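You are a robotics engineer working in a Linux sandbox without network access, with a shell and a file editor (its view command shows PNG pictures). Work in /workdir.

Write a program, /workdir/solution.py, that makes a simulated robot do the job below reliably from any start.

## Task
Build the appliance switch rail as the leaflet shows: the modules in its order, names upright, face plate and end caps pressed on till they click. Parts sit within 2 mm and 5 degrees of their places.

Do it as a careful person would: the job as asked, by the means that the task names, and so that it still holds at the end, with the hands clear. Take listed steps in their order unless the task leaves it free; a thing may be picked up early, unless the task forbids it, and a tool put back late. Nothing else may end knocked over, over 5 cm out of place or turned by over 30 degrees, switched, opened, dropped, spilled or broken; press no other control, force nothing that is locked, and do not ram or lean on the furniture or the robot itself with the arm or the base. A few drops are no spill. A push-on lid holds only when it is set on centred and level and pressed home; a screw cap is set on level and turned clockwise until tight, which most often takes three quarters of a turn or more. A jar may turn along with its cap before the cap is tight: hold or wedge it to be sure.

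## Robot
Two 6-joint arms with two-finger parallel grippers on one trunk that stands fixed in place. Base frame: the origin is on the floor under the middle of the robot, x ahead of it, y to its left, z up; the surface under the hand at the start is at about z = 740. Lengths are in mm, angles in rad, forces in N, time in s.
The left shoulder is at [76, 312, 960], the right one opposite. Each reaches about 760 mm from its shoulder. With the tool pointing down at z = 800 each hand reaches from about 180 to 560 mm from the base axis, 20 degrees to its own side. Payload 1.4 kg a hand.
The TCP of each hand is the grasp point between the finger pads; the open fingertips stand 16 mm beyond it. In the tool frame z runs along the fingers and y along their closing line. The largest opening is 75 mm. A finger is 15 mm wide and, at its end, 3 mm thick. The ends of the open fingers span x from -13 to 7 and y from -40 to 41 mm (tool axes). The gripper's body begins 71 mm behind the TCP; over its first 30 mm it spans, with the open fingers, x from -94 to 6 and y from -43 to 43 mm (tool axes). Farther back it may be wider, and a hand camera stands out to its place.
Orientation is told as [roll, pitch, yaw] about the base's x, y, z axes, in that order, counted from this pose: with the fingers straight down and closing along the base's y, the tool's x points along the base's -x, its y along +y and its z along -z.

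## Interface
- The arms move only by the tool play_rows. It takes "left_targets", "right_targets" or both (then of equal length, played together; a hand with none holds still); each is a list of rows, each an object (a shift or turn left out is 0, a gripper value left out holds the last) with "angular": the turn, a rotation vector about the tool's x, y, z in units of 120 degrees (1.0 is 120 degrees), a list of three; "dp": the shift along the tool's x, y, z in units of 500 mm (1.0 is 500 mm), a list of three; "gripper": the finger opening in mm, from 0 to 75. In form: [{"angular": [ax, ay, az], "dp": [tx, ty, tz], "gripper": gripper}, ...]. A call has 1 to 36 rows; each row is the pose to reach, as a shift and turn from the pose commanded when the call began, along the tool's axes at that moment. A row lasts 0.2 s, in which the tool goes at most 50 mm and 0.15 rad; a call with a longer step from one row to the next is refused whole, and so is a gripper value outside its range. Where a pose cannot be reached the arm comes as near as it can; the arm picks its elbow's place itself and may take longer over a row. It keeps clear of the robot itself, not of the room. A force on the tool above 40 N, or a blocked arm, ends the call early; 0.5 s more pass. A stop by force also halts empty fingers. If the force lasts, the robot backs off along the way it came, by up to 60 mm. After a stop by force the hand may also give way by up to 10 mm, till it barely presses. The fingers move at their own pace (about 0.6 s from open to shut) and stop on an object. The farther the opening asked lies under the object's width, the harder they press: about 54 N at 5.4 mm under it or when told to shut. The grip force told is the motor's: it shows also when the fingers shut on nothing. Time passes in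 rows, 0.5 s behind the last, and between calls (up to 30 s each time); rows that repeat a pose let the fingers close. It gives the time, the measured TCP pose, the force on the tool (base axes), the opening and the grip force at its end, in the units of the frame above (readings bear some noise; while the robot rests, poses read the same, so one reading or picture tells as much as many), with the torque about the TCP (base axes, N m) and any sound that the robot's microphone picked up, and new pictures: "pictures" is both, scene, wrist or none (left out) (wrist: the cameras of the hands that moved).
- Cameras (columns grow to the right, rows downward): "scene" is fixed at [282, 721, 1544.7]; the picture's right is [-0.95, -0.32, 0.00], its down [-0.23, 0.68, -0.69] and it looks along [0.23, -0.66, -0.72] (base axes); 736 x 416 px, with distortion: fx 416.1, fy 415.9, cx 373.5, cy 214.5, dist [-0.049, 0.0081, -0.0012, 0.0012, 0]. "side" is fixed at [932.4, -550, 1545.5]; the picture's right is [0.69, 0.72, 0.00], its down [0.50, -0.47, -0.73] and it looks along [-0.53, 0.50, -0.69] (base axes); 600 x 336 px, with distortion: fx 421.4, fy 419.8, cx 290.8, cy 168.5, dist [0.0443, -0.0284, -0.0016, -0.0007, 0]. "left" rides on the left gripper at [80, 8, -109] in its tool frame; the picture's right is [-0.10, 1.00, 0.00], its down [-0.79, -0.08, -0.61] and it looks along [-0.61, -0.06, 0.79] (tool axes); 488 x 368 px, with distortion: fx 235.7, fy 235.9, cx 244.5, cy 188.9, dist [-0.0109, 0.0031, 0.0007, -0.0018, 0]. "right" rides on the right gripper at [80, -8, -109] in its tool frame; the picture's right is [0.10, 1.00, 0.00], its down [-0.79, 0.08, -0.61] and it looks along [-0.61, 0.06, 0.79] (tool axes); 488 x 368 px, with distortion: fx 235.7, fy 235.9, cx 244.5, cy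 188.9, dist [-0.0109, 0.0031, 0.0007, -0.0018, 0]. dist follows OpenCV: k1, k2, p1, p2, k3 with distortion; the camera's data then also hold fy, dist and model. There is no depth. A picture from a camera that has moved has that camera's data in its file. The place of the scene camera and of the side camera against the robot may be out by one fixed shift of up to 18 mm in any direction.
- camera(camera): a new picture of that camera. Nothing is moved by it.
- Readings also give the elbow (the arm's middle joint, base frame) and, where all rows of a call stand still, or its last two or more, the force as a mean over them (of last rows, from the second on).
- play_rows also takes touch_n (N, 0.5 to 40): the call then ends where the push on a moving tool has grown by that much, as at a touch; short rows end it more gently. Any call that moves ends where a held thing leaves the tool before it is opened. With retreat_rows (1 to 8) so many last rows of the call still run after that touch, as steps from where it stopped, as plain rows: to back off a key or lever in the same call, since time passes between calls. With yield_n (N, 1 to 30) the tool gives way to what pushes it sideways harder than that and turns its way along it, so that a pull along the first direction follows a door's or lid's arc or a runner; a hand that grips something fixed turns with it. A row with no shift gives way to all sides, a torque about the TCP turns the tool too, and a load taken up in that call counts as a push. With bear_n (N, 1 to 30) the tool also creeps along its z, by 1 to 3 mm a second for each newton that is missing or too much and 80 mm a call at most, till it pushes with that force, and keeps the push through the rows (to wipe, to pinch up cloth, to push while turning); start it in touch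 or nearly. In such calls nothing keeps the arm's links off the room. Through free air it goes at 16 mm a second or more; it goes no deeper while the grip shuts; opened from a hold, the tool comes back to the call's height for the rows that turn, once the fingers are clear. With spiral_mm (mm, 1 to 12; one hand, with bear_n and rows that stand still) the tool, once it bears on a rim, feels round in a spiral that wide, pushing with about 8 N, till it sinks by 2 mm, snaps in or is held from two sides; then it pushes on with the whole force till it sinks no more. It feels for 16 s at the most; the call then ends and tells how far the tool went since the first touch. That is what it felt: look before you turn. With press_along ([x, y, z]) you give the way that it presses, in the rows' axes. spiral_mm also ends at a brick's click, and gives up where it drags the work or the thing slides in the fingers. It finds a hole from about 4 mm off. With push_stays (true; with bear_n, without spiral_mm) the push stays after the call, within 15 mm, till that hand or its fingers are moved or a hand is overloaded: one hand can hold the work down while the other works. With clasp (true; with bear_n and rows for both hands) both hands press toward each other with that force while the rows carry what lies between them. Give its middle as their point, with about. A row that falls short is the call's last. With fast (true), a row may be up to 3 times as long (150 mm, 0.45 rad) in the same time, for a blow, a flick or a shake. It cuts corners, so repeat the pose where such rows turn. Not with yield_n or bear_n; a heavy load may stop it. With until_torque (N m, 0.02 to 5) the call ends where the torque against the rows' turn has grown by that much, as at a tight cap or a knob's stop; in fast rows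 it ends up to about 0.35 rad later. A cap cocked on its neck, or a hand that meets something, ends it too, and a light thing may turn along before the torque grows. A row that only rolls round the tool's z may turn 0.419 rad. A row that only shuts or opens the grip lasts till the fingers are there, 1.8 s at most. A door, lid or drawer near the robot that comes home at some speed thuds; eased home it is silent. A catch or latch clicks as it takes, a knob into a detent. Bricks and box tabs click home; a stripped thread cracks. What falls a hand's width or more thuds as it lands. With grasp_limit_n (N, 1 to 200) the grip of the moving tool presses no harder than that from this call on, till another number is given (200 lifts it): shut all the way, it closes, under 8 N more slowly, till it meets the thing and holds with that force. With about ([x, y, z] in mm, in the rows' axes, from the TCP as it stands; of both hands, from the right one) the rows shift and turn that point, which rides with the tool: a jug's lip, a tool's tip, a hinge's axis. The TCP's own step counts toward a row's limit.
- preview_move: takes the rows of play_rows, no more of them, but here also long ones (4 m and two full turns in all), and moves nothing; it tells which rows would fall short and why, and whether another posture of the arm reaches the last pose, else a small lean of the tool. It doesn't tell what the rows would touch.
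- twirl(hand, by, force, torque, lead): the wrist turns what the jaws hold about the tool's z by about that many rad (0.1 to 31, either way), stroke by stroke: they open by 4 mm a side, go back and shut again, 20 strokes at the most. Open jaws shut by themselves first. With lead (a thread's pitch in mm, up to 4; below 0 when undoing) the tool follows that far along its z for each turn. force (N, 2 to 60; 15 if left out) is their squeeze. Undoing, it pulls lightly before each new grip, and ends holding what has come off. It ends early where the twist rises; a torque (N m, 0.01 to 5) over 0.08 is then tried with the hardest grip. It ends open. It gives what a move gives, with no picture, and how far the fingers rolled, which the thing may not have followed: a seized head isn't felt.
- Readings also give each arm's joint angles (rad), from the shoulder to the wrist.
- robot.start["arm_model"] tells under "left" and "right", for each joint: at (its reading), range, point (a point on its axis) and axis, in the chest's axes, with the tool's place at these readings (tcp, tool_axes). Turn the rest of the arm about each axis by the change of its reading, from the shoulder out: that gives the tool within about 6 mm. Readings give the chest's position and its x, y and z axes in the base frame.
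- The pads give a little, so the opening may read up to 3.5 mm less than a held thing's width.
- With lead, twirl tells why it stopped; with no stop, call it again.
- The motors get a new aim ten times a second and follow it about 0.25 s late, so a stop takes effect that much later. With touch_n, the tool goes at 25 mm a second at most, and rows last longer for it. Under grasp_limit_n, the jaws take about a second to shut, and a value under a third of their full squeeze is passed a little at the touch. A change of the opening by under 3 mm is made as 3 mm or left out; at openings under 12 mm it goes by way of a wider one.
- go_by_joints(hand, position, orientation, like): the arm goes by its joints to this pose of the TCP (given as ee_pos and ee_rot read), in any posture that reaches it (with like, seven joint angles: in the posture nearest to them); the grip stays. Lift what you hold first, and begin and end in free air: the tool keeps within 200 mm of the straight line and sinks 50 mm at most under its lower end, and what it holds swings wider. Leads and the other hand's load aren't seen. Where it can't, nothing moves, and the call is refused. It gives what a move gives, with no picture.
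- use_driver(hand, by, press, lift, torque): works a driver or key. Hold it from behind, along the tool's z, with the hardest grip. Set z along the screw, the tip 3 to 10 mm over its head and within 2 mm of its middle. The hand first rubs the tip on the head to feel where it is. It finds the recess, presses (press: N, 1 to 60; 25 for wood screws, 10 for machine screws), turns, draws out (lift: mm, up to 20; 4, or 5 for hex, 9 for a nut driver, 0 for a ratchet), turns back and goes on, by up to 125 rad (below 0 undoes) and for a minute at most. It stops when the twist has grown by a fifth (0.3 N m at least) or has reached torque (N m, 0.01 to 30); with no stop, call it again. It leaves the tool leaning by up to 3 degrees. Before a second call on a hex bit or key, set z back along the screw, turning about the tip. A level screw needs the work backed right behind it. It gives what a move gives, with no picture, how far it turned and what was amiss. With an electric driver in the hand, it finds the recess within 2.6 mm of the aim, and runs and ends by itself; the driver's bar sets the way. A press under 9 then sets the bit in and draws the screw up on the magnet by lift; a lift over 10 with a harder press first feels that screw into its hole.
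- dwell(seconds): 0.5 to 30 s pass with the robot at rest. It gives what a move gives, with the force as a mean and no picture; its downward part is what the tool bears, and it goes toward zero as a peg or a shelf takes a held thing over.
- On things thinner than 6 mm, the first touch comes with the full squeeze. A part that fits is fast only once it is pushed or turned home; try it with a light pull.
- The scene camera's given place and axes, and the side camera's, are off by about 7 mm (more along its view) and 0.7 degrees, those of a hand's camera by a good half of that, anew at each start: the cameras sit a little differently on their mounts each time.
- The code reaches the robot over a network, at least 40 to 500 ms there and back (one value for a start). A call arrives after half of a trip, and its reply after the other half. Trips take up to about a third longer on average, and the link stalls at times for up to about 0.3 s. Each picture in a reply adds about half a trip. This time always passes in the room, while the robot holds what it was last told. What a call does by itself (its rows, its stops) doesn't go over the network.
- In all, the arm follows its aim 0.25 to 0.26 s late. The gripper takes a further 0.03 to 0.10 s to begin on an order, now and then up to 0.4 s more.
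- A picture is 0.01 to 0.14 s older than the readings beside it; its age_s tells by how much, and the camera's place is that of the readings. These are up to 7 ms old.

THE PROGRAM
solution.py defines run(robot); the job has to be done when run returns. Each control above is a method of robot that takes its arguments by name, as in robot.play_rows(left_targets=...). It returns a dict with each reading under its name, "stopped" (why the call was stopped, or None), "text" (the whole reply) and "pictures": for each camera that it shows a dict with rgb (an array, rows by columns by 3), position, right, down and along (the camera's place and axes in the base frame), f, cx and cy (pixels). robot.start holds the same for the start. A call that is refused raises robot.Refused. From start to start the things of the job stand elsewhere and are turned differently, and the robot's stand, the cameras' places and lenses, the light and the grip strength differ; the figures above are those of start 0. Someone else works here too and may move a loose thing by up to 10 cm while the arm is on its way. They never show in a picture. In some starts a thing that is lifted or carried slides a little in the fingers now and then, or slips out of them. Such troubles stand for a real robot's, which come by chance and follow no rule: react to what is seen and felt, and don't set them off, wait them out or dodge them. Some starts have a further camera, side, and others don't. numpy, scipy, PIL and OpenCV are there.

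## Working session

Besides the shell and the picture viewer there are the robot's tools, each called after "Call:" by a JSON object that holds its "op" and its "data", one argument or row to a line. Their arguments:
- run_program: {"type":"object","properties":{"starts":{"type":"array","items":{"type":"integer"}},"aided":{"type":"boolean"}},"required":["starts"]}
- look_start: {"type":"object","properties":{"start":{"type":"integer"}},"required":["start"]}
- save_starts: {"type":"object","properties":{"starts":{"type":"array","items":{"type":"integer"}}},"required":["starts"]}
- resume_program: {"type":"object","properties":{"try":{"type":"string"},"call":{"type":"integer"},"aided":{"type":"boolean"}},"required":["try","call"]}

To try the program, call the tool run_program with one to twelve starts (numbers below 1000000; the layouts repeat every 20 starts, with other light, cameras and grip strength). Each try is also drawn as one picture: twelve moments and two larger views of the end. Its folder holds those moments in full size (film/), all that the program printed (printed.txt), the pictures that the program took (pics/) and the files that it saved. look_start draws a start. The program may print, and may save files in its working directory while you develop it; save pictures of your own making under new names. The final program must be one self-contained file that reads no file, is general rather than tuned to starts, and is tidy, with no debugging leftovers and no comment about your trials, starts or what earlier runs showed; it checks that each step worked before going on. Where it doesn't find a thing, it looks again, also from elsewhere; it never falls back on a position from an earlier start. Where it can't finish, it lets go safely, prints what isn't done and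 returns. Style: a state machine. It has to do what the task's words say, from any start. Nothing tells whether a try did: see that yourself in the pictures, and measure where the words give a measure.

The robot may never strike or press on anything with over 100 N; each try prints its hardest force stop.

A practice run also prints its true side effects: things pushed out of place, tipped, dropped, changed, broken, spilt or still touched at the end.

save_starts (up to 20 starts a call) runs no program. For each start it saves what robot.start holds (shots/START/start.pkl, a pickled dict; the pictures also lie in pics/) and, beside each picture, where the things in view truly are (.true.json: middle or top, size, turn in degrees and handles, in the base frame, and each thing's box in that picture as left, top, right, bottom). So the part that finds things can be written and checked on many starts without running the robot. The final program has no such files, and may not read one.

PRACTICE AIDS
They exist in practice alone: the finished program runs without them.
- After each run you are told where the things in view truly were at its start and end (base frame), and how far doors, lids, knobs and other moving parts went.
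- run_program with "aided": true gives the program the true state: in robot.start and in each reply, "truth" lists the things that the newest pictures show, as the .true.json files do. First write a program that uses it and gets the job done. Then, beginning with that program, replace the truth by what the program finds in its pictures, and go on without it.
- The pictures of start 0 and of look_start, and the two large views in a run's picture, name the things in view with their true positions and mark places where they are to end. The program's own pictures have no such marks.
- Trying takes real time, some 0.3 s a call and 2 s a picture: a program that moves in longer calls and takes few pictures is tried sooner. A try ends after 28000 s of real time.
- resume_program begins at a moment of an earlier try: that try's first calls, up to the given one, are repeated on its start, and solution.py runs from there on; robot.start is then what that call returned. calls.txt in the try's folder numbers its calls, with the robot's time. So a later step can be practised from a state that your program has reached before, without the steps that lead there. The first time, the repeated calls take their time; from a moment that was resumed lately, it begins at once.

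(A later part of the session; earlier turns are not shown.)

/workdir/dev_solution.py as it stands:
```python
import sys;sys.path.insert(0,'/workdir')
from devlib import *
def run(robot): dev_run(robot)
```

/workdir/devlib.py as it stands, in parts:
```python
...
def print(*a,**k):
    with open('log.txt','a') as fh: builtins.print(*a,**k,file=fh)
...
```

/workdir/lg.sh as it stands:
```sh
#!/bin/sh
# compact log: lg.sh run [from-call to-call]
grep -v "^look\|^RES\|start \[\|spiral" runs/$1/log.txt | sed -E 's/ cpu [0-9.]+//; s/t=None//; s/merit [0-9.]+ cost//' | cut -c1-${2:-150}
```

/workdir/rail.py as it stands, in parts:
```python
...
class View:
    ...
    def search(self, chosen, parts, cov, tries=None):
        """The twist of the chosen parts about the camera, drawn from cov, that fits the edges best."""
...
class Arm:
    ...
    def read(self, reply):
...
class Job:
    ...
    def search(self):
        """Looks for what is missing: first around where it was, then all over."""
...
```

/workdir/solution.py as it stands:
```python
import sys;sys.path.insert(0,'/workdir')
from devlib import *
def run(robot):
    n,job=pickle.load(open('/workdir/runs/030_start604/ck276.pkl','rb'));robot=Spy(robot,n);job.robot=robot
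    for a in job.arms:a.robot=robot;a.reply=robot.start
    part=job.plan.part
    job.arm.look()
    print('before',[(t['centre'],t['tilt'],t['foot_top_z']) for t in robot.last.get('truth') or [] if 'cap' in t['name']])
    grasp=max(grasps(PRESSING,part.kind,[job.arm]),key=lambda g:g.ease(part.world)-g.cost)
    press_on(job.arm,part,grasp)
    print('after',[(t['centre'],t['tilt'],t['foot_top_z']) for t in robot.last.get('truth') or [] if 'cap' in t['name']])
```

```bash
cd /workdir; for s in 601 602 605 608; do echo "=== $s"; grep -n "TROUBLE" runs/030_start$s/log.txt | cut -c1-120; done; ./lg.sh 030_start601 | grep -B8 -A16 TROUBLE | head -40;  ./lg.sh 030_start602 | sed -n 1,34p
```

```text
=== 601
22:   TROUBLE the left arm was stopped: stopped in row 5 (left hand): the held thing left the tool; the commanded pose i
=== 602
30:   TROUBLE the left arm was stopped: stopped in row 6 (left hand): the held thing left the tool; the commanded pose i
37:   TROUBLE the grid isn't where it was
82:   TROUBLE the red module isn't where it was
=== 605
193:   TROUBLE the end cap didn't go in
=== 608
179:   TROUBLE the face plate didn't go in
## choose call 16  
## read_leaflet call 16  
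## choose call 27  grid
   plan face plate left  0.000 at [656.2  44.1 760.2   0.    0.1  -0.1] [390. 215. 740.   0.   0.   0.]
## pick call 27  grid
## put_aside call 39 t=82.2 grid
   [call 40 ] STOPPED stopped in row 5 (left hand): the held thing left the tool; the commanded pose is now the measured one
## recover call 40 t=84.3 grid
   TROUBLE the left arm was stopped: stopped in row 5 (left hand): the held thing left the tool; the commanded pose is now the measured one
   off [143.8  15.7  50.5   0.3   0.   -0.2] latched False open 0.0
## choose call 43 t=89.1 grid
## search call 43 t=89.1 grid
   missing [] gland 1 [('trough', [485.0, 44.0, 752.0, -0.0], 0.95), ('grid', [571.0, 44.0, 761.0, -0.0], 0.98), ('end cap', [494.0, -356.0, 752.0, -0
## choose call 45  grid
   plan face plate left  0.000 at [650.1  46.8 759.9  -0.   -0.1  -0.4] [390. 215. 740.   0.   0.   0.]
## pick call 45  grid
## put_aside call 54 t=104.6 grid
## choose call 61  grid
   plan grid left  0.000 at [571.4  44.2 760.6  -0.   -0.1  -0. ] 
## pick call 61  grid
## fit call 66 t=126.5 grid
## release call 76  grid
   off [ 0.6 -0.3  0.1  0.1  0.1  0.1] latched False open 59.8
   after [ 0.3  0.2  0.2  0.1 -0.   0. ] 730 1.0
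## choose call 79  red module
## survey call 0 t=0.0 
   missing [] gland 1 [('trough', [484.0, 45.0, 752.0, -0.0], 0.97), ('grid', [572.0, 45.0, 760.0, -0.0], 0.9), ('face plate', [656.0, 45.0, 760.0, 0.
## choose call 16  
## read_leaflet call 16  
## choose call 18  grid
   plan face plate left  0.025 at [655.6  44.8 760.5   0.   -0.1   0. ] [390. 215. 740.   0.   0.   0.]
## pick call 18  grid
## put_aside call 29 t=48.9 grid
## choose call 36  grid
   plan grid left  0.000 at [571.7  45.  760.    0.1  -0.1   0. ] 
## pick call 36  grid
## fit call 41 t=68.5 grid
   [call 42 ] STOPPED stopped in row 6 (left hand): the held thing left the tool; the commanded pose is now the measured one
## recover call 42 t=70.7 grid
   TROUBLE the left arm was stopped: stopped in row 6 (left hand): the held thing left the tool; the commanded pose is now the measured one
   off [22.9 -3.8 34.7 -0.1  0.1 -0.1] latched False open 0.0
## choose call 45 t=75.0 grid
   plan grid left  0.000 at [506.9  41.4 783.    0.   -0.   -0.1] 
## pick call 45 t=75.0 grid
## recover call 47  grid
   TROUBLE the grid isn't where it was
## choose call 49 t=80.9 grid
## search call 49 t=80.9 grid
   missing [] gland 1 [('trough', [484.0, 45.0, 753.0, 0.0], 0.96), ('face plate', [388.0, 214.0, 741.0, 0.0], 0.99), ('end cap', [493.0, -357.0, 754.
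## choose call 79  grid
   plan grid left  0.000 at [545.9  49.  757.4  -0.   -0.1   0.1] 
## pick call 79  grid
## fit call 90 t=160.6 grid
## release call 96  grid
   off [ 0.1  0.8  0.2 -0.1 -0.1 -0.1] latched False open 59.9
   after [ 0.1  0.7  0.1 -0.1  0.1 -0.1] 715 0.99
## choose call 99  red module
   plan red module right  0.000 at [ 493.  -225.7  752.7   -0.1   -0.1    0.6] [390. -75. 740.   0.   0.   0.]
## pick call 99  red module
```

```bash
cd /workdir; cat > so.py <<'E'
import glob,re
for f in sorted(glob.glob('runs/0[123]*/log.txt')):
    L=open(f).read().split('\n')
    if not any('## survey' in l for l in L):continue
    picks=[];out=[];plan=None
    for l in L:
        m=re.match(r'\s+plan (.*?) (left|right)',l)
        if m:plan=m.group(1).split()[0][:5]
        if l.startswith('## put_aside') or l.startswith('## fit'):picks.append(plan+('*' if 'put_aside' in l else ''))
        if 'STOPPED' in l and 'left the tool' in l:out.append((len(picks),picks[-1] if picks else None,re.search(r'row (\d+)',l).group(1)))
    print(f[5:17],len(picks),picks[:3],out or '')
E
python3 so.py | awk '{print}' | cut -c1-110
```

```text
019_start100 19 ['face*', 'grid', 'red*'] 
019_start101 15 ['face*', 'grid', 'red*'] 
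019_start102 17 ['face*', 'grid', 'red*'] 
019_start103 15 ['face*', 'grid', 'red*'] 
019_start104 15 ['face*', 'grid', 'red*'] 
019_start113 16 ['face*', 'grid', 'red*'] 
023_start307 14 ['face*', 'grid', 'red*'] 
023_start308 20 ['face*', 'grid', 'red*'] [(16, 'face', '5')]
023_start309 15 ['face*', 'grid', 'red*'] 
023_start310 15 ['face*', 'grid', 'red*'] 
023_start311 15 ['face*', 'grid', 'red*'] 
023_start312 24 ['face*', 'grid', 'grid'] [(16, 'face', '4')]
023_start314 15 ['face*', 'grid', 'red*'] 
023_start315 16 ['face*', 'grid', 'grid'] [(2, 'grid', '5')]
023_start316 16 ['face*', 'grid', 'red*'] 
023_start317 16 ['face*', 'grid', 'red*'] 
023_start318 18 ['face*', 'grid', 'red*'] 
023_start319 15 ['face*', 'grid', 'red*'] 
024_start400 14 ['face*', 'grid', 'red*'] 
024_start401 14 ['face*', 'grid', 'red*'] 
024_start402 14 ['face*', 'grid', 'red*'] 
024_start403 16 ['face*', 'grid', 'red*'] 
024_start404 14 ['face*', 'grid', 'red*'] 
024_start405 15 ['face*', 'grid', 'red*'] 
024_start406 14 ['face*', 'grid', 'red*'] 
024_start407 15 ['face*', 'grid', 'red*'] 
024_start408 14 ['face*', 'grid', 'red*'] 
024_start409 15 ['face*', 'grid', 'red*'] 
024_start410 14 ['face*', 'grid', 'red*'] 
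024_start411 14 ['face*', 'grid', 'red*'] 
025_start412 14 ['face*', 'grid', 'red*'] 
025_start413 16 ['face*', 'grid', 'red*'] 
025_start414 14 ['face*', 'grid', 'red*'] 
025_start415 15 ['face*', 'grid', 'red*'] [(1, 'face*', '16')]
025_start416 0 [] 
025_start417 16 ['face*', 'face*', 'grid'] [(1, 'face*', '4')]
025_start418 15 ['face*', 'grid', 'red*'] 
025_start419 14 ['face*', 'grid', 'red*'] 
025_start420 14 ['face*', 'grid', 'red*'] 
025_start421 15 ['face*', 'grid', 'green*'] 
025_start422 15 ['face*', 'grid', 'red*'] 
025_start423 15 ['face*', 'grid', 'red*'] 
026_start501 5 ['face*', 'grid', 'grid'] 
026_start516 2 ['face*', 'grid'] 
030_start601 16 ['face*', 'face*', 'grid'] [(1, 'face*', '5')]
030_start602 15 ['face*', 'grid', 'grid'] [(2, 'grid', '6')]
030_start603 15 ['face*', 'grid', 'red*'] 
030_start604 14 ['face*', 'grid', 'red*'] 
030_start605 16 ['face*', 'grid', 'red*'] 
030_start606 15 ['face*', 'grid', 'red*'] 
030_start607 14 ['face*', 'grid', 'red*'] 
030_start608 15 ['face*', 'grid', 'red*'] 
030_start609 15 ['face*', 'grid', 'red*'] 
030_start610 14 ['face*', 'grid', 'red*'] 
030_start611 14 ['face*', 'grid', 'red*'] 
030_start616 14 ['face*', 'grid', 'red*'] 
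```

```bash
cd /workdir; cat src/a_geom.py src/b_kit.py
```

```text
"""Builds the appliance switch rail with two soft arms and their hand cameras.

The arm readings are some degrees off, so every picture is fitted to edge models of the kit.
One Kalman filter holds the poses of the parts and the reading errors of both arms.
Parts go in corner first, which lets the soft joints take up the last millimetres.
Lengths are in mm, forces in N; angles are in rad unless a name or a table says degrees.
"""
from functools import partial
from itertools import cycle, permutations, product

import cv2
import numpy as np
from scipy.optimize import minimize

# --------------------------------------------------------------------------- poses

X, Y, Z = np.eye(3)


def rotation(rotvec):
    return cv2.Rodrigues(np.asarray(rotvec, float))[0]


def rotvec_of(R):
    v = np.array([R[2, 1] - R[1, 2], R[0, 2] - R[2, 0], R[1, 0] - R[0, 1]]) / 2
    sine, cosine = np.linalg.norm(v), (np.trace(R) - 1) / 2
    if cosine < -0.9:
        return cv2.Rodrigues(R)[0].ravel()
    return v * np.arctan2(sine, cosine) / sine if sine > 1e-12 else v


def pose(place=(0, 0, 0), R=None):
    T = np.eye(4)
    T[:3, 3] = place
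    if R is not None:
        T[:3, :3] = R
    return T


def shift(x=0.0, y=0.0, z=0.0):
    return pose((x, y, z))


def turn(axis, degrees):
    return pose(R=rotation(axis * np.radians(degrees)))


def inverse(T):
    return pose(-T[:3, :3].T @ T[:3, 3], T[:3, :3].T)


def carry(T, points):
    return np.asarray(points, float) @ T[:3, :3].T + T[:3, 3]


def about(point, motion):
    """The motion carried out about a point."""
    return pose(point) @ motion @ pose(-np.asarray(point, float))


def from_twist(twist):
    return pose(twist[:3], rotation(twist[3:]))


def to_twist(T):
    return np.r_[T[:3, 3], rotvec_of(T[:3, :3])]


def blend(A, B, share):
    return A @ from_twist(to_twist(inverse(A) @ B) * share)


def heading(T):
    return np.degrees(np.arctan2(T[1, 0], T[0, 0]))


def gap(A, B):
    """Distance in mm and angle in degrees between two poses."""
    twist = to_twist(inverse(A) @ B)
    return np.linalg.norm(twist[:3]), np.degrees(np.linalg.norm(twist[3:]))


def adjoint(T):
    """Maps a small twist in the frame T to the same motion in T's parent frame."""
    R = T[:3, :3]
    return np.block([[R, np.cross(T[:3, 3], R.T).T], [np.zeros((3, 3)), R]])


DOWN = pose(R=np.diag([-1.0, 1.0, -1.0]))


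def pointing(yaw, tilt):
    """Fingers down, leaning by tilt degrees toward the direction yaw; the camera is behind."""
    return turn(Z, yaw) @ turn(Y, -tilt) @ DOWN


# --------------------------------------------------------------------------- the kit
# Part frames: x across the rail, y along it toward the gland, z up from the part's underside.

TABLE_Z, BOARD_Z, BOARD_THICK = 740.0, 752.0, 10.3
BOARD_HALF = (125.0, 430.0)
PITCH = 28.0
SLOT_Y = (3.5 - np.arange(8)) * PITCH
TROUGH_HIGH, GRID_HIGH, PLATE_HIGH, MODULE_HIGH, CAP_HIGH = 34.0, 15.8, 13.5, 43.7, 24.3
GRID_SINK, MODULE_SINK, PIN_LONG = 8.0, 28.3, 10.6
CAP_Y = 138.2


class Shape:
    """Edge points with their directions and face normals, and boxes that block the view."""

    def __init__(self, spacing=2.0):
        self.spacing = spacing
        self.points, self.along, self.normals, self.boxes = [], [], [], []

    def edge(self, a, b, normal_a, normal_b):
        a, b = np.array(a, float), np.array(b, float)
        length = np.linalg.norm(b - a)
        count = max(1, int((length - 2) / self.spacing))
        margin = min(1.5 / length, 1 / 3)
        for share in margin + (1 - 2 * margin) * (np.arange(count) + 0.5) / count:
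            self.points.append(a + (b - a) * share)
            self.along.append((b - a) / length)
            self.normals.append([normal_a, normal_b])

    def rim(self, hx, hy, z, y=0.0, up=1, out=1, ends=True):
        for s in (1, -1):
            self.edge((s * hx, y - hy, z), (s * hx, y + hy, z), up * Z, out * s * X)
            if ends:
                self.edge((-hx, y + s * hy, z), (hx, y + s * hy, z), up * Z, out * s * Y)

    def posts(self, hx, hy, low, high):
        for s in (1, -1):
            for t in (1, -1):
                self.edge((s * hx, t * hy, low), (s * hx, t * hy, high), s * X, t * Y)

    def ring(self, centre, radius):
        for angle in np.arange(12) * np.pi / 6:
            self.points.append(centre + radius * np.array([np.cos(angle), np.sin(angle), 0]))
            self.along.append([-np.sin(angle), np.cos(angle), 0])
            self.normals.append([Z, Z])

    def box(self, xs, ys, zs):
        self.boxes.append([[min(xs), min(ys), min(zs)], [max(xs), max(ys), max(zs)]])

    def ladder(self, hx, hy, low, high, window_x, window_y):
        for s in (1, -1):
            self.box((s * window_x, s * hx), (-hy, hy), (low, high))
        for ys in zip(np.r_[hy, SLOT_Y - window_y], np.r_[SLOT_Y + window_y, -hy]):
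            self.box((-window_x, window_x), ys, (low, high))
        self.rim(hx, hy, high)
        self.posts(hx, hy, 0, high)
        for y in SLOT_Y:
            self.rim(window_x, window_y, high, y, out=-1)

    def finish(self):
        for name in ("points", "along", "normals", "boxes"):
            setattr(self, name, np.array(getattr(self, name), float))
        self.low, self.high = self.boxes[:, 0].min(0), self.boxes[:, 1].max(0)
        self.centre = (self.low + self.high) / 2
        self.radius = np.linalg.norm(self.high - self.centre)
        return self


def make_shapes():
    board = Shape(6.0)
    board.rim(*BOARD_HALF, 0)
    board.rim(*BOARD_HALF, -BOARD_THICK, up=-1)
    board.box((-BOARD_HALF[0], BOARD_HALF[0]), (-BOARD_HALF[1], BOARD_HALF[1]), (-BOARD_THICK, -0.6))

    trough = Shape()
    for s in (1, -1):
        trough.box((s * 24, s * 26.9), (-150.2, 150.2), (0, TROUGH_HIGH))
        trough.box((-26.9, 26.9), (s * 125.6, s * 150.2), (0, TROUGH_HIGH))
        for t in (1, -1):
            trough.ring(np.array([t * 14, s * CAP_Y, TROUGH_HIGH]), 4.1)
    trough.box((-26.9, 26.9), (-150.2, 150.2), (0, 2))
    trough.rim(26.9, 150.2, TROUGH_HIGH)
    trough.rim(24, 125.6, TROUGH_HIGH, out=-1)
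    trough.posts(26.9, 150.2, 8, TROUGH_HIGH)

    grid = Shape()
    grid.ladder(23.5, 125, 0, GRID_HIGH, 18.2, 11.45)
    grid.rim(23.5, 125, 0, up=-1)

    plate = Shape()
    plate.ladder(27, 125, PLATE_HIGH - 2, PLATE_HIGH, 15.7, 11.15)
    plate.rim(27, 125, 0, up=-1, ends=False)
    for s in (1, -1):
        plate.box((s * 25, s * 27), (-125, 125), (0, PLATE_HIGH))

    module = Shape()
    flange = MODULE_SINK + 1.5
    module.box((-17.6, 17.6), (-10.7, 10.7), (0, MODULE_SINK))
    module.box((-21.2, 21.2), (-13, 13), (MODULE_SINK, flange))
    module.box((-14.75, 14.75), (-10.4, 10.4), (flange, MODULE_HIGH))
    module.rim(17.6, 10.7, 0, up=-1)
    module.posts(17.6, 10.7, 0, MODULE_SINK)
    module.rim(21.2, 13, flange)
    module.rim(14.75, 10.4, MODULE_HIGH)
    module.posts(14.75, 10.4, flange, MODULE_HIGH)

    cap = Shape()
    cap.box((-26.3, 26.3), (-11.3, 11.3), (PIN_LONG, CAP_HIGH))
    cap.rim(26.3, 11.3, CAP_HIGH)
    cap.rim(26.3, 11.3, PIN_LONG, up=-1)
    cap.posts(26.3, 11.3, PIN_LONG, CAP_HIGH)

    shapes = dict(board=board, trough=trough, grid=grid, plate=plate, module=module, cap=cap)
    return {kind: shape.finish() for kind, shape in shapes.items()}


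SHAPES = make_shapes()
COLOURS = ("red", "yellow", "green", "blue")
KIT = ([("trough", "pale"), ("grid", "dark"), ("plate", "pale")] + [("module", colour) for colour in COLOURS]
       + [("module", "pale")] * 4 + [("cap", "dark")] * 2)
LONG = ("trough", "grid", "plate")


def name_of(kind, colour):
    if kind == "module":
        return f"{colour} module" if colour in COLOURS else "fuse"
    return {"plate": "face plate", "cap": "end cap"}.get(kind, kind)


class Part:
    """A thing of the kit. Its pose T is in the room, in the tool frame of its holder, or on its base."""

    def __init__(self, kind, T, colour=None):
        self.kind, self.T, self.colour = kind, T, colour
        self.holder = self.base = None
        self.seen, self.match = 0, 0.0

    @property
    def name(self):
        return name_of(self.kind, self.colour)

    @property
    def shape(self):
        return SHAPES[self.kind]

    @property
    def world(self):
        if self.holder:
            return self.holder.tool @ self.T
        return self.base.T @ self.T if self.base else self.T

    def correct(self, step):
        self.T = self.T @ from_twist(step)
```

```bash
cd /workdir; cat src/c_view.py src/d_belief.py
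```

```text
# --------------------------------------------------------------------------- pictures

# Outline of the left hand's shut fingers as its camera sees them, in the tool frame.
FINGER_OUTLINE = np.array([
    [(5.8, -25.3, -57.8), (6.2, -24.8, -52.9), (6.0, -7.45, -11.1), (6.1, -1.8, 19.2),
     (1.6, -0.3, 16.85), (-5.25, -0.1, 16.2), (-18.1, -0.2, 2.55), (-54.7, -2.4, -40.55)],
    [(3.9, 24.95, -65.2), (5.95, 23.3, -48.9), (6.0, 7.4, -11.0), (6.0, 2.55, 15.7),
     (5.1, 0.35, 16.65), (-4.9, 0.15, 16.05), (-17.1, 0.2, 2.9), (-45.9, 2.05, -29.45)]])
FINGER_TIP = np.array([0.5, 0.0, 16.3])
RANDOM = np.random.default_rng(0)


def finger_outlines(side, opening):
    outlines = FINGER_OUTLINE + np.array([-Y, Y])[:, None] * opening / 2
    return outlines * (1, 1 if side == "left" else -1, 1)


def twisted(twists, points):
    """The points moved by each of the twists."""
    turned = np.array([rotation(twist[3:]).T for twist in twists], np.float32)
    return points.astype(np.float32) @ turned + twists[:, None, :3].astype(np.float32)


def climb(score, cov, tries):
    """The twist of the best score, from ever narrower random draws with the covariance cov."""
    root = np.linalg.cholesky(cov + 1e-10 * np.eye(6))
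    best = np.zeros((1, 6))
    for width, count, keep in ((1.4, tries, 16), (0.45, tries // 2, 6), (0.15, tries // 4, 1)):
        draws = np.r_[best, best[np.arange(count) % len(best)] + width * RANDOM.standard_normal((count, 6))]
        best = draws[np.argsort(0.002 * (draws ** 2).sum(1) - score(draws @ root.T))[:keep]]
    return root @ best[0]


def direction_of(normal):
    return np.round(np.arctan2(normal[:, 1], normal[:, 0]) * 8 / np.pi).astype(int) % 8


def edge_strengths(image):
    """Edge strength from 0 to 1 for eight directions of the edge's normal."""
    smooth = cv2.GaussianBlur(image, (0, 0), 0.8)
    gx, gy = cv2.Sobel(smooth, -1, 1, 0) / 8, cv2.Sobel(smooth, -1, 0, 1) / 8
    slopes = np.array([np.linalg.norm(gx * np.cos(a) + gy * np.sin(a), axis=2) for a in np.arange(8) * np.pi / 8], np.float32)
    strengths = np.maximum(slopes - 1.2 * np.roll(slopes, 4, 0), 0)
    return strengths / (strengths + 4)


def hsv(rgb):
    """Hue in degrees, saturation and value from 0 to 1."""
    rgb = np.asarray(rgb, np.float32)
    return np.moveaxis(cv2.cvtColor(rgb.reshape(1, -1, 3) / 255, cv2.COLOR_RGB2HSV).reshape(rgb.shape), -1, 0)


def tint(rgb):
    """A colour as log(red / green), log(blue / green) and a share of log(green)."""
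    red, green, blue = np.moveaxis(np.log(np.asarray(rgb, np.float32) + 3), -1, 0)
    return np.stack([red - green, blue - green, 0.3 * green], -1)


class View:
    """One picture with its camera model. T is the camera's pose."""

    def __init__(self, picture):
        self.rgb = picture["rgb"]
        self.height, self.width = self.rgb.shape[:2]
        self.focal = np.array([picture["f"], picture.get("fy", picture["f"])])
        self.centre = np.array([picture["cx"], picture["cy"]]) - 0.5
        self.dist = np.array(picture.get("dist", np.zeros(5)), float)
        u, _, vt = np.linalg.svd(np.array([picture["right"], picture["down"], picture["along"]]).T)
        self.T = pose(picture["position"], u @ vt)
        self.image = cv2.GaussianBlur(12 * np.sqrt(self.rgb.astype(np.float32) + 6), (0, 0), 0.6)
        self.mask = np.zeros((self.height, self.width), np.uint8)
        self.maps = self.wood_tint = None

    def pixels(self, points):
        """Pixels of points given in the camera frame."""
        depth = np.maximum(points[..., 2], 1e-3)
        x, y = np.clip(points[..., 0] / depth, -2, 2), np.clip(points[..., 1] / depth, -2, 2)
        k1, k2, p1, p2 = self.dist[:4].tolist()
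        r2 = x * x + y * y
        radial = 1 + k1 * r2 + k2 * r2 * r2
        bent = np.stack([x * radial + 2 * p1 * x * y + p2 * (r2 + 2 * x * x),
                         y * radial + 2 * p2 * x * y + p1 * (r2 + 2 * y * y)], -1)
        return bent * self.focal + self.centre

    def project(self, points):
        return self.pixels(carry(inverse(self.T), points))

    def cells(self, points):
        """Rows and columns of the pixels nearest to points given in the camera frame."""
        uv = self.pixels(points).round().astype(int)
        return np.clip(uv[..., 1], 0, self.height - 1), np.clip(uv[..., 0], 0, self.width - 1)

    def sample(self, uv, image=None):
        uv = uv.astype(np.float32)
        image = self.image if image is None else image
        return cv2.remap(image, uv[..., 0], uv[..., 1], cv2.INTER_LINEAR, borderMode=cv2.BORDER_REPLICATE)

    def clear(self, uv):
        """Which pixels lie in the picture and aren't hidden by the gripper."""
        u, v = uv[..., 0], uv[..., 1]
        inside = (u > 3) & (u < self.width - 4) & (v > 3) & (v < self.height - 4)
        return inside & (self.mask[(v * inside).astype(int), (u * inside).astype(int)] == 0)

    def hide_gripper(self, outlines, mount):
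        fingers = self.pixels(carry(inverse(mount), outlines))
        for uv in fingers:
            polygon = np.r_[uv, [(uv[-1, 0], self.height), (uv[0, 0], self.height)]]
            cv2.fillPoly(self.mask, [polygon.round().astype(np.int32)], 1)
        self.mask[int(fingers[:, 0, 1].min()) - 8:] = 1
        self.mask = cv2.dilate(self.mask, np.ones((7, 7), np.uint8))

    def visible(self, part, parts):
        """Indices of the part's edge points that this camera can see."""
        shape, T = part.shape, part.world
        eye = carry(inverse(T), self.T[:3, 3])
        rays = eye - shape.points
        facing = np.einsum("nkj,nj->nk", shape.normals, rays).max(1) > 0.08 * np.linalg.norm(rays, axis=1)
        local = carry(inverse(self.T) @ T, shape.points)
        index = np.flatnonzero(facing & (local[:, 2] > 30) & self.clear(self.pixels(local)))
        for other in parts:
            if not len(index):
                break
            M = inverse(other.world) @ T
            points = carry(M, shape.points[index])
            rays = carry(M, eye) - points
            share = np.clip(((other.shape.centre - points) * rays).sum(1) / (rays * rays).sum(1), 0, 1)
            near = np.linalg.norm(points + share[:, None] * rays - other.shape.centre, axis=1) < other.shape.radius + 1
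            if not near.any():
                continue
            points, rays = points[near, None], rays[near, None] + 1e-9
            shrink, start = (0.3, 0.0) if other is part else (-0.5, 0.005)
            a = (other.shape.boxes[:, 0] + shrink - points) / rays
            b = (other.shape.boxes[:, 1] - shrink - points) / rays
            enter, leave = np.minimum(a, b).max(2), np.maximum(a, b).min(2)
            near[near] = ((enter < leave) & (leave > start) & (enter < 1) & ((enter > start) | (other is not part))).any(1)
            index = index[~near]
        return index

    def edges(self, M, points, along):
        """Camera points, pixels, pixel normals and pixels per mm of edges in the frame M."""
        local = carry(M, points)
        uv = self.pixels(local)
        tangent = (self.pixels(local + 0.1 * along @ M[:3, :3].T) - uv) * 10
        scale = np.maximum(np.linalg.norm(tangent, axis=1), 1e-9)
        return local, uv, np.c_[-tangent[:, 1], tangent[:, 0]] / scale[:, None], scale

    def find_edges(self, uv, normal, spread):
        """Offset along the normal and weight of the best edge near each pixel."""
        reach = int(2 * spread + 1.5)
        steps = np.arange(-reach - 0.5, reach + 0.6, 0.5)
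        line = uv[:, None] + steps[:, None] * normal[:, None]
        tangent = np.c_[normal[:, 1], -normal[:, 0]][:, None]
        profile = sum(self.sample(line + k * tangent) for k in (-1, 0, 1)) / 3
        slope = np.linalg.norm(profile[:, 2:] - profile[:, :-2], axis=2)
        before, at, after, steps = slope[:, :-2], slope[:, 1:-1], slope[:, 2:], steps[2:-2]
        score = (at >= before) * (at > after) * at / (at + 12) * np.exp(-steps ** 2 / (2 * spread ** 2))
        best = np.arange(len(uv)), score.argmax(1)
        a, b, c = before[best], at[best], after[best]
        offset = steps[best[1]] + 0.5 * np.clip(0.5 * (a - c) / np.minimum(a - 2 * b + c, -1e-6), -1, 1)
        return offset, np.clip((b - 3) / 10, 0, 1) * (score[best] > 0)

    def pull(self, local, normal):
        """How the pixels move along their normals with a twist of the points about the camera."""
        depth = local[:, 2:]
        linear = self.focal[0] * np.c_[normal, -(normal * local[:, :2]).sum(1, keepdims=True) / depth] / depth
        return np.c_[linear, np.cross(local, linear)]

    def edge_maps(self):
        if self.maps is None:
            self.maps = np.array([cv2.GaussianBlur(np.where(self.mask > 0, np.float32(0.15), strength), (0, 0), 0.8)
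                                  for strength in edge_strengths(self.image)])
        return self.maps

    def wood(self):
        """How much each pixel looks like the board's wood, from 0 to 1."""
        rgb = cv2.GaussianBlur(self.rgb, (0, 0), 1.0)
        hue, saturation, _ = hsv(rgb)
        wood = np.clip((saturation - 0.2) / 0.12, 0, 1) * np.clip((14 - np.abs(hue - 29)) / 5, 0, 1)
        if self.wood_tint is None:
            return wood
        paper_to_wood = np.array([0.2, -0.24, 0])
        paleness = (self.wood_tint - tint(rgb)) @ paper_to_wood / (paper_to_wood @ paper_to_wood)
        return wood * np.clip((0.45 - paleness) / 0.3, 0, 1)

    def gauge_light(self, board):
        """Notes the tint that the board's wood has in this picture."""
        (rgb, shown), (wood, _) = (self.flatten(board.T, np.subtract(BOARD_HALF, 20), 3.0, image) for image in (self.rgb, self.wood()))
        bare = shown & (wood > 0.9)
        self.wood_tint = tint(np.percentile(rgb[bare], 60, axis=0)) if bare.sum() > 200 else None

    def flatten(self, T, half, step, image):
        """An image as it lies on the xy plane of T, rows along x, and which of its cells are in view."""
        xs, ys = (np.arange(-h, h + 1e-6, step) for h in half)
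        uv = self.project(carry(T, np.stack(np.broadcast_arrays(xs[:, None], ys[None], 0.0), -1)))
        return self.sample(uv, image), self.clear(uv)

    def search(self, chosen, parts, cov, tries=None):
        """The twist of the chosen parts about the camera, drawn from cov, that fits the edges best."""
        found = []
        for part in chosen:
            index = self.visible(part, parts)
            if len(index):
                found.append(self.edges(inverse(self.T) @ part.world, part.shape.points[index], part.shape.along[index]))
        if sum(len(local) for local, *_ in found) < 12:
            return np.zeros(6)
        local, _, normal, scale = (np.concatenate(column) for column in zip(*found))
        some = np.random.default_rng(0).permutation(len(local))[:260]
        local, weight, direction = local[some], np.minimum(scale[some], 2), direction_of(normal[some])
        maps = self.edge_maps()

        def score(twists):
            return maps[(direction, *self.cells(twisted(twists, local)))] @ weight / weight.sum()

        return climb(score, cov, tries or (6000 if np.trace(cov[3:, 3:]) > 0.025 ** 2 else 1200))

    def search_wood(self, board, cov):
        """The twist of the board about the camera that lets it cover most of the wood and least of all else."""
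        uv = np.argwhere(self.mask[::4, ::4] == 0)[:, ::-1] * 4
        worth = self.sample(uv[None], cv2.GaussianBlur(self.wood(), (0, 0), 2.0))[0] - 0.3
        rays = np.c_[(uv - self.centre) / self.focal, np.ones(len(uv))]
        M, root = inverse(self.T) @ board.T, np.linalg.cholesky(cov + 1e-10 * np.eye(6))

        def cost(draw, softness):
            camera = inverse(from_twist(root @ draw) @ M)
            eye, way = camera[:3, 3], rays @ camera[:3, :3].T
            slope = way[:, :2] / np.maximum(-way[:, 2:], 1e-3)
            top, bottom = ((BOARD_HALF - np.abs(eye[:2] + slope * (eye[2] + depth))).min(1) for depth in (0, BOARD_THICK))
            return draw @ draw - np.tanh(np.maximum(top, bottom) / softness) @ worth

        best = np.zeros(6)
        for softness in (15, 3):
            best = minimize(cost, best, (softness,), "L-BFGS-B", options={"maxiter": 30}).x
        return root @ best


def fit_mount(view, side, opening, nominal):
    """The camera's true pose in the tool frame, from the outline of the fingers in its picture."""
    points, along, inward = [], [], []
    for outline, sign in zip(finger_outlines(side, opening), (1, -1) if side == "left" else (-1, 1)):
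        for a, b, count in zip(outline, outline[1:], (5, 14, 10, 1, 4, 8, 12)):
            for share in (np.arange(count) + 0.5) / count:
                points.append(a + (b - a) * share)
                along.append((b - a) / np.linalg.norm(b - a))
                inward.append(sign)
    points, along = np.array(points), np.array(along)
    local, _, normal, _ = view.edges(inverse(nominal), points, along)
    shifts = np.array(np.meshgrid(*[np.arange(-8, 8.1)] * 3)).reshape(3, -1).T
    uv = view.pixels(local + shifts[:, None])
    grey = cv2.GaussianBlur(view.image.sum(2), (0, 0), 1.0)
    contrast = (view.sample(uv - 1.5 * normal, grey) - view.sample(uv + 1.5 * normal, grey)) * inward
    mount = nominal @ pose(-shifts[(contrast / (np.abs(contrast) + 40)).sum(1).argmax()])
    prior = np.diag(1 / np.array([3, 3, 3, 0.004, 0.004, 0.004]) ** 2)
    for spread in (3, 2, 2, 1.5, 1.2, 1, 1):
        local, uv, normal, _ = view.edges(inverse(mount), points, along)
        offset, weight = view.find_edges(uv, normal, spread)
        weight = 3 * weight / (1 + (2 * offset / spread) ** 2)
        J = -view.pull(local, normal)
        away = to_twist(inverse(nominal) @ mount)
        mount = mount @ from_twist(np.linalg.solve(prior + (J.T * weight) @ J, J.T @ (weight * offset) - prior @ away))
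    return mount


# --------------------------------------------------------------------------- the filter

POOR_MATCH = 0.65
# Errors of an arm's readings: joint offsets, joint flex, base shift, fixed and passing twist of the tool.
ERROR_SPREAD = np.r_[0.02, 0.03, 0.05, 0.07, 0.05, 0.05, [0.04] * 6, [5.0] * 6, [0.01] * 3, [1.3] * 3, [0.004] * 3]
JOLT_SPREAD = np.r_[np.zeros(21), [3.0] * 3, [0.012] * 3]


def spread6(flat, high, tip, spin):
    """Covariance of a part's pose: mm sideways, mm up, degrees of tipping, degrees about z."""
    return np.diag(np.r_[flat, flat, high, np.radians([tip, tip, spin])] ** 2)


def in_grip(part, across, slide, rock, swing):
    """Covariance of a held part: between the pads it mostly slides toward the fingertips and swings."""
    M = adjoint(inverse(part.T))
    return M @ np.diag(np.r_[0.5 * slide, across, slide, np.radians([rock, swing, rock])] ** 2) @ M.T


def nudged(part):
    """Covariance of a part that has slid in the fingers or been pushed a little."""
    return in_grip(part, 0.3, 4.0, 0.5, 6.0) if part.holder else spread6(2.5, 0, 0, np.degrees(2 / part.shape.radius))


def mean_match(parts):
    weights = np.sqrt([part.seen for part in parts])
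    return weights @ [part.match for part in parts] / weights.sum() if weights.any() else 1.0


class Belief:
    """Joint Kalman filter over the reading errors of the arms and the poses of the parts."""

    def __init__(self):
        self.cov = np.zeros((0, 0))
        self.rows = {}
        self.parts = []

    def enter(self, thing, cov):
        """Takes a thing in, or forgets what was known about it."""
        if thing not in self.rows:
            self.rows[thing] = slice(len(self.cov), len(self.cov) + len(cov))
            self.cov = np.pad(self.cov, (0, len(cov)))
            if isinstance(thing, Part):
                self.parts.append(thing)
        rows = self.rows[thing]
        self.cov[rows], self.cov[:, rows] = 0, 0
        self.cov[rows, rows] = cov

    def forget(self, part):
        self.enter(part, np.eye(6))
        self.parts.remove(part)

    def anchor(self, board, arms, flat, spin):
        """Lets the board define the room's frame; the doubt about its place goes to both arms alike."""
        self.enter(board, spread6(0.1, 0.3, 0.02, 0.01))
        common = np.zeros((len(self.cov), 3))
        for arm in arms:
            first = self.rows[arm].start
            common[first, 2] = arm.axes[0, 2]
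            common[first + 12:first + 15] = np.c_[X, Y, np.cross(Z, arm.pivots[0] - board.T[:3, 3])]
        self.cov += common @ np.diag([flat ** 2, flat ** 2, np.radians(spin) ** 2]) @ common.T

    def attach(self, part, base, T):
        """From now on the part rides on its base, near the pose T there."""
        part.base, part.T = base, T
        self.enter(part, spread6(0.3, 0.2, 0.05, np.degrees(0.3 / part.shape.radius)))

    def loosen(self, thing, cov):
        self.cov[self.rows[thing], self.rows[thing]] += cov

    def fade(self, arm, keep, noise):
        """Lets the passing share of an arm's error decay while the arm moves."""
        rows = slice(self.rows[arm].stop - 6, self.rows[arm].stop)
        arm.error[-6:] *= keep
        self.cov[rows] *= keep
        self.cov[:, rows] *= keep
        self.cov[rows, rows] += noise

    def correct(self, step):
        for thing, rows in self.rows.items():
            thing.correct(step[rows])

    def snapshot(self):
        states = [(thing.T, thing.seen, thing.match) if isinstance(thing, Part) else thing.error.copy() for thing in self.rows]
        return self.cov.copy(), states

    def restore(self, snapshot):
        self.cov = snapshot[0].copy()
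        for thing, state in zip(self.rows, snapshot[1]):
            if isinstance(thing, Part):
                thing.T, thing.seen, thing.match = state
            else:
                thing.correct(state - thing.error)

    def observe(self, arm, view, firm=()):
        """Fits the picture. Where the fit is poor, it tries again with more freedom and keeps the best."""
        parts = [part for part in self.parts if part.holder in (None, arm)]
        scene = [part for part in parts if not part.holder]
        before = self.snapshot()
        view.gauge_light(next(part for part in parts if part.kind == "board"))
        self.update(arm, view, parts)
        best, kept = mean_match(parts), self.snapshot()
        poor = [part for part in parts if part.seen > 40 and part.match < POOR_MATCH and part not in firm
                and part.kind not in ("board", "trough") and not part.base]
        retries = [(0.01, {part: nudged(part) for part in poor})] if poor else []
        if mean_match(scene) < (0.88 if len(scene) == 1 else 0.78):
            retries += [(0.02, {arm: np.diag(JOLT_SPREAD ** 2)}), (0.04, {arm: np.diag((0.25 * ERROR_SPREAD) ** 2)})]
        for margin, freedom in retries:
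            self.restore(before)
            for thing, cov in freedom.items():
                self.loosen(thing, cov)
            self.update(arm, view, parts)
            if mean_match(parts) > best + margin:
                best, kept = mean_match(parts), self.snapshot()
        self.restore(kept)
        view.T = arm.camera

    def doubt(self, part):
        """Roughly how far, in mm, the part's edges may lie from where they are thought to be."""
        variance = np.diag(self.cov)[self.rows[part]]
        return np.sqrt(variance[:3].max() + variance[3:].max() * part.shape.radius ** 2)

    def align(self, arm, view, thing, search):
        """Moves an arm's or a part's estimate to where a search of the picture puts it, and returns the step."""
        view.T, own = arm.camera, self.rows[thing]
        J = -arm.camera_jacobian() if thing is arm else adjoint(inverse(view.T) @ thing.world)
        cov = J @ self.cov[own, own] @ J.T
        twist = search(cov)
        step = np.zeros(len(self.cov))
        step[own] = self.cov[own, own] @ J.T @ np.linalg.solve(cov + 1e-10 * np.eye(6), twist)
        self.correct(step)
        return step

    def update(self, arm, view, parts):
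        """One filter step with a picture of the arm's camera: coarse searches, then a fit to the edges."""
        rows, prior = self.rows[arm], np.linalg.inv(self.cov)
        vague = [part for part in parts if self.doubt(part) > (1.5 if part.holder else 2.5) and not part.base]
        known = [part for part in parts if not part.holder and (part.base or part) not in vague]
        if len(parts) == 1:
            total = self.align(arm, view, arm, partial(view.search_wood, *parts))
            total += self.align(arm, view, arm, lambda cov: view.search(known, parts, cov / 400, 4000))
        else:
            total = self.align(arm, view, arm, partial(view.search, known, parts))
        for thing in vague:
            riders = [part for part in parts if (part.base or part) is thing]
            total += self.align(arm, view, thing, partial(view.search, riders, parts))
        for stage, spread in enumerate((2.5, 2.0, 1.6, 1.3, 1.1, 1.1) if len(parts) > 1 else (1.6, 1.3, 1.1, 1.1)):
            view.T = arm.camera
            if stage % 2 == 0:
                shown = [(part, view.visible(part, parts)) for part in parts]
            found = []
            for part, index in shown:
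                part.seen, part.match = len(index), 0.0
                if len(index):
                    points = part.shape.points[index]
                    _, uv, normal, scale = view.edges(inverse(view.T) @ part.world, points, part.shape.along[index])
                    offset, weight = view.find_edges(uv, normal, spread)
                    part.match = np.mean((np.abs(offset) < 1) & (weight > 0.1))
                    found.append((part, points, uv + offset[:, None] * normal, normal, weight * np.minimum(scale / 1.5, 1)))
            for _ in range(2):
                information, gradient = prior.copy(), -prior @ total
                to_camera, camera_jacobian = inverse(arm.camera), arm.camera_jacobian()
                for part, points, target, normal, weight in found:
                    M = to_camera @ part.world
                    local = carry(M, points)
                    miss = ((target - view.pixels(local)) * normal).sum(1)
                    weight = 0.7 * weight / (1 + (2 * miss / spread) ** 2)
                    pull = view.pull(local, normal)
                    chain = np.zeros((6, len(prior)))
                    chain[:, self.rows[part]] = adjoint(M)
                    if part.base:
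                        chain[:, self.rows[part.base]] = adjoint(to_camera @ part.base.T)
                    if part.holder is not arm:
                        chain[:, rows] = -camera_jacobian
                    information += chain.T @ ((pull.T * weight) @ pull) @ chain
                    gradient += chain.T @ (pull.T @ (weight * miss))
                step = np.linalg.solve(information, gradient)
                total += step
                self.correct(step)
        cov = np.linalg.inv(information)
        self.cov = (cov + cov.T) / 2
```

```bash
cd /workdir; cat src/f_find.py
```

```text
# --------------------------------------------------------------------------- finding things


def find_board(view):
    """The board's pose from a fixed camera, and how well its outline fits, from 0 to 1."""
    step, half, band = 5.0, (500.0, 800.0), 20.0
    best = 0.0, None
    wood = view.wood()
    xs, ys = (np.abs(np.arange(-h - band, h + band + 1, step)) - h for h in BOARD_HALF)
    beyond = np.maximum(xs[:, None], ys[None])
    inner, outer = (beyond < 0) & (beyond >= -band), beyond > 0
    template = (inner / inner.sum() - outer / outer.sum()).astype(np.float32)
    for yaw in np.arange(-90, 90, 1.0):
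        plane = shift(500, 0, BOARD_Z) @ turn(Z, yaw)
        flat, shown = view.flatten(plane, half, step, wood)
        _, fit, _, (column, row) = cv2.minMaxLoc(cv2.matchTemplate(flat * shown, template, cv2.TM_CCORR))
        if fit > best[0]:
            best = fit, plane @ shift(*(np.array([row, column]) * step + BOARD_HALF + band - half))
    return best


# Tints against pale grey.
TINTS = {"red": (1.07, -0.2, -0.4), "yellow": (0.2, -1.0, -0.05), "green": (-0.58, -0.64, -0.18),
         "blue": (-0.3, 0.55, -0.24), "pale": (0.02, -0.03, 0.0), "dark": (0.0, 0.02, -0.27),
         "wood": (0.13, -0.23, -0.04), "brown": (0.17, -0.24, -0.4)}


def colours_at(view, points):
    return view.sample(view.project(points)[None], view.rgb)[0].astype(float)


def colour_of(view, part, parts):
    """Name of the colour that the part's faces have in the picture; the board's wood sets the white."""
    index, shape = view.visible(part, parts), part.shape
    rays = carry(inverse(part.world), view.T[:3, 3]) - shape.points[index]
    normals = shape.normals[index]
    facing = np.einsum("nkj,nj->nk", normals, rays) > 0.3 * np.linalg.norm(rays, axis=1, keepdims=True)
    if part.kind == "cap":
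        facing &= normals[..., 2] > 0.9
    inside = (shape.points[index, None] - 2.5 * normals[:, ::-1])[facing]
    if len(inside) < 10 or view.wood_tint is None:
        return None
    seen = tint(np.median(colours_at(view, carry(part.world, inside)), axis=0)) - view.wood_tint + TINTS["wood"]
    name = min(TINTS, key=lambda name: np.linalg.norm(seen - TINTS[name]))
    # The black caps gleam on top, and the pale modules are dark in the shade.
    return {("cap", "pale"): "dark", ("module", "dark"): "pale"}.get((part.kind, name), name)


def likely_places(view, shape, rest, plane, half, count):
    """Poses on a patch of the plane in which the shape's top outline fits the picture, best first."""
    step, pad = 1.5, int(shape.radius / 3) + 1
    points, along = carry(rest, shape.points), shape.along @ rest[:3, :3].T
    top = ((shape.normals @ rest[2, :3]).max(1) > 0.9) & (np.abs(along[:, 2]) < 0.2)
    top &= points[:, 2] > points[top, 2].max() - 7
    some = np.random.default_rng(0).permutation(np.flatnonzero(top))[:100]
    points, along = points[some], along[some]
    flat, shown = view.flatten(plane @ shift(z=np.median(points[:, 2])), half, step, view.image)
    maps = [cv2.dilate(np.where(shown, strength, np.float32(0.1)), np.ones((3, 3)))[::2, ::2] for strength in edge_strengths(flat)]
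    rows, columns = maps[0].shape
    maps = np.pad(np.array(maps), ((0, 0), (pad, pad), (pad, pad)), constant_values=0.1)
    best, best_yaw = np.zeros((2, rows, columns), np.float32)
    turned = 180 if np.allclose(rest[:3, :3], np.diag(np.diag(rest)[:3])) else 360
    for yaw in np.arange(-turned / 2, turned / 2, np.degrees(3 / shape.radius)):
        R = turn(Z, yaw)[:3, :3]
        cells = np.round((points @ R.T)[:, :2] / (2 * step)).astype(int) + pad
        directions = direction_of((along @ R.T)[:, :2] * (1, -1))
        fit = sum(maps[k, row:row + rows, column:column + columns] for k, (row, column) in zip(directions, cells))
        best_yaw[fit > best] = yaw
        best = np.maximum(best, fit)
    peaks = np.argwhere(best == cv2.dilate(best, np.ones((3, 3))))
    peaks = peaks[np.argsort(-best[tuple(peaks.T)])[:count]]
    return [plane @ shift(*(peak * 2 * step - half)) @ turn(Z, best_yaw[tuple(peak)]) @ rest for peak in peaks]


def fit_part(view, part, parts, high):
    """Shifts the part till its edges fit the picture, and returns how well they do, from 0 to 1."""
    M = adjoint(inverse(view.T) @ pose(carry(part.T, part.shape.centre)))
    cov = M @ spread6(2.0, high, 0.1, np.degrees(2.5 / part.shape.radius)) @ M.T
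    part.T = view.T @ from_twist(view.search([part], parts, cov, 300)) @ inverse(view.T) @ part.T
    index = view.visible(part, parts)
    if len(index) < 0.25 * len(part.shape.points):
        return 0.0
    _, uv, normal, _ = view.edges(inverse(view.T) @ part.T, part.shape.points[index], part.shape.along[index])
    offset, weight = view.find_edges(uv, normal, 1.1)
    good = weight * (np.abs(offset) < 1)
    if part.shape.radius < 100:
        return good.mean()
    stretch = np.digitize(part.shape.points[index, 1], (-100, 100))
    return np.mean([(good[stretch == k].sum() + 1) / ((stretch == k).sum() + 4) for k in range(3)])


def overlap(a, b, margin):
    """Whether two parts, seen from above, come within the margin of each other."""
    rectangles = []
    for part in (a, b):
        centre, (width, length), angle = cv2.minAreaRect(carry(part.world, part.shape.points)[:, :2].astype(np.float32))
        rectangles.append((centre, (width + margin, length + margin), angle))
    return cv2.rotatedRectangleIntersection(*rectangles)[0] != cv2.INTERSECT_NONE


def candidates(view, kind, rest, plane, half, parts, high):
    """Parts of this kind that the picture may show on a patch of the plane, each with its match."""
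    found = []
    for T in likely_places(view, SHAPES[kind], rest, plane, half, 10 if kind in LONG else 60):
        part = Part(kind, T)
        if not any(overlap(part, other, 8 if other.kind in LONG else -6) for other in parts):
            part.match = fit_part(view, part, parts + [part], high)
            if part.match > 0.4:
                part.colour = colour_of(view, part, parts + [part])
                found.append(part)
    return found


def gland_side(views, trough):
    """1 if the black gland is at the trough's +y end, -1 if at the other, None if an end isn't in view."""
    darkness = []
    for end in (1, -1):
        points = carry(trough.T, [(x, end * y, 20) for x in (-3, 0, 3) for y in (156, 160, 164)])
        shown = [view for view in views if view.clear(view.project(points)).all()]
        if not shown:
            return None
        darkness.append(np.median([np.median(colours_at(view, points)) for view in shown]))
    return 1 if darkness[0] < darkness[1] else -1


def upside_down(view, module):
    """Whether a coloured module shows its white window, which belongs above the name, on its -x side."""
    def whiteness(side):
        points = [(side * x, y, MODULE_HIGH) for x in (8.5, 9.5, 10.5) for y in (-3, -1, 1, 3)]
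        return np.median(colours_at(view, carry(module.T, points)).min(1))

    return whiteness(-1) > 1.25 * whiteness(1)


def leaflet_drawing():
    """How dark the leaflet draws the rail from above, and the map from this picture's pixels to mm."""
    x, y = np.meshgrid(np.arange(-48, 49.0, 3), np.arange(-180, 190.0, 3), indexing="ij")
    body = (np.abs(x) < 26) & (np.abs(y) < 151)
    caps, gland = body & (np.abs(y) > 126), (np.abs(x) < 8) & (np.abs(y - 161) < 10)
    ink = (0.45 * body + 0.55 * caps + gland).astype(np.float32)
    return cv2.GaussianBlur(ink, (0, 0), 1.0), np.array([[0, 3, -48], [3, 0, -180], [0, 0, 1.0]])


def mapped(H, points):
    return cv2.perspectiveTransform(np.array([points], float), H)


def find_drawing(view, ink):
    """The map from the rail's mm to the pixels of its drawing on the leaflet; None unless all of it is in view."""
    smooth = cv2.GaussianBlur(ink, (0, 0), 2.0)
    blots = np.argwhere((smooth == cv2.dilate(smooth, np.ones((7, 7)))) & (smooth > 0.6) & (view.mask == 0))[:, ::-1]
    template, to_mm = leaflet_drawing()
    border, slots = list(product((-45, 45), np.linspace(-170, 170, 11))), list(product([0], SLOT_Y))
    best = 0.9, None
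    for a, b in permutations(blots, 2):
        along = (a - b) / (2 * CAP_Y)
        H = np.r_[np.c_[(along[1], -along[0]), along, (a + b) / 2], [Z]]
        paper, drawn = (view.sample(mapped(H, points), ink) for points in (border, slots))
        if 55 < np.linalg.norm(a - b) < 170 and np.median(paper) < 0.1 and drawn.min() > 0.2:
            try:
                fit, H = cv2.findTransformECC(template, ink, (H @ to_mm).astype(np.float32), cv2.MOTION_HOMOGRAPHY,
                                              (cv2.TERM_CRITERIA_COUNT | cv2.TERM_CRITERIA_EPS, 30, 1e-4), None, 1)
            except cv2.error:
                continue
            H = H @ np.linalg.inv(to_mm)
            if fit > best[0] and view.clear(mapped(H, border)).all():
                best = fit, H
    return best[1]


def read_leaflet(view):
    """What goes into each slot, from the gland on; None if the picture doesn't show it clearly."""
    rgb = cv2.GaussianBlur(view.rgb, (0, 0), 1.0)
    shade = tint(rgb) - tint(cv2.morphologyEx(cv2.GaussianBlur(rgb, (0, 0), 1.5), cv2.MORPH_CLOSE, np.ones((31, 31))))
    ink = -shade[..., 2] / 0.3
    H = find_drawing(view, ink)
    if H is None:
        return None
    hues = np.array([TINTS[name][:2] for name in COLOURS])
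    hues /= np.linalg.norm(hues, axis=1, keepdims=True)
    strength = view.sample(mapped(H, [(0, y) for y in SLOT_Y]), shade)[0][:, :2] @ hues.T
    slots = dict(zip(strength.argmax(0), COLOURS))
    clarity = strength.max(0).min() - np.abs(np.delete(strength, list(slots), 0)).max()
    gland, far_end = view.sample(mapped(H, [(0, 161), (0, -161)]), ink)[0]
    if len(slots) < len(COLOURS) or clarity < 0.25 or gland < far_end + 0.5:
        return None
    return [slots.get(slot, "pale") for slot in range(len(SLOT_Y))]
```

```bash
cd /workdir; cp dev_solution.py solution.py
```

```text
(no output)
```

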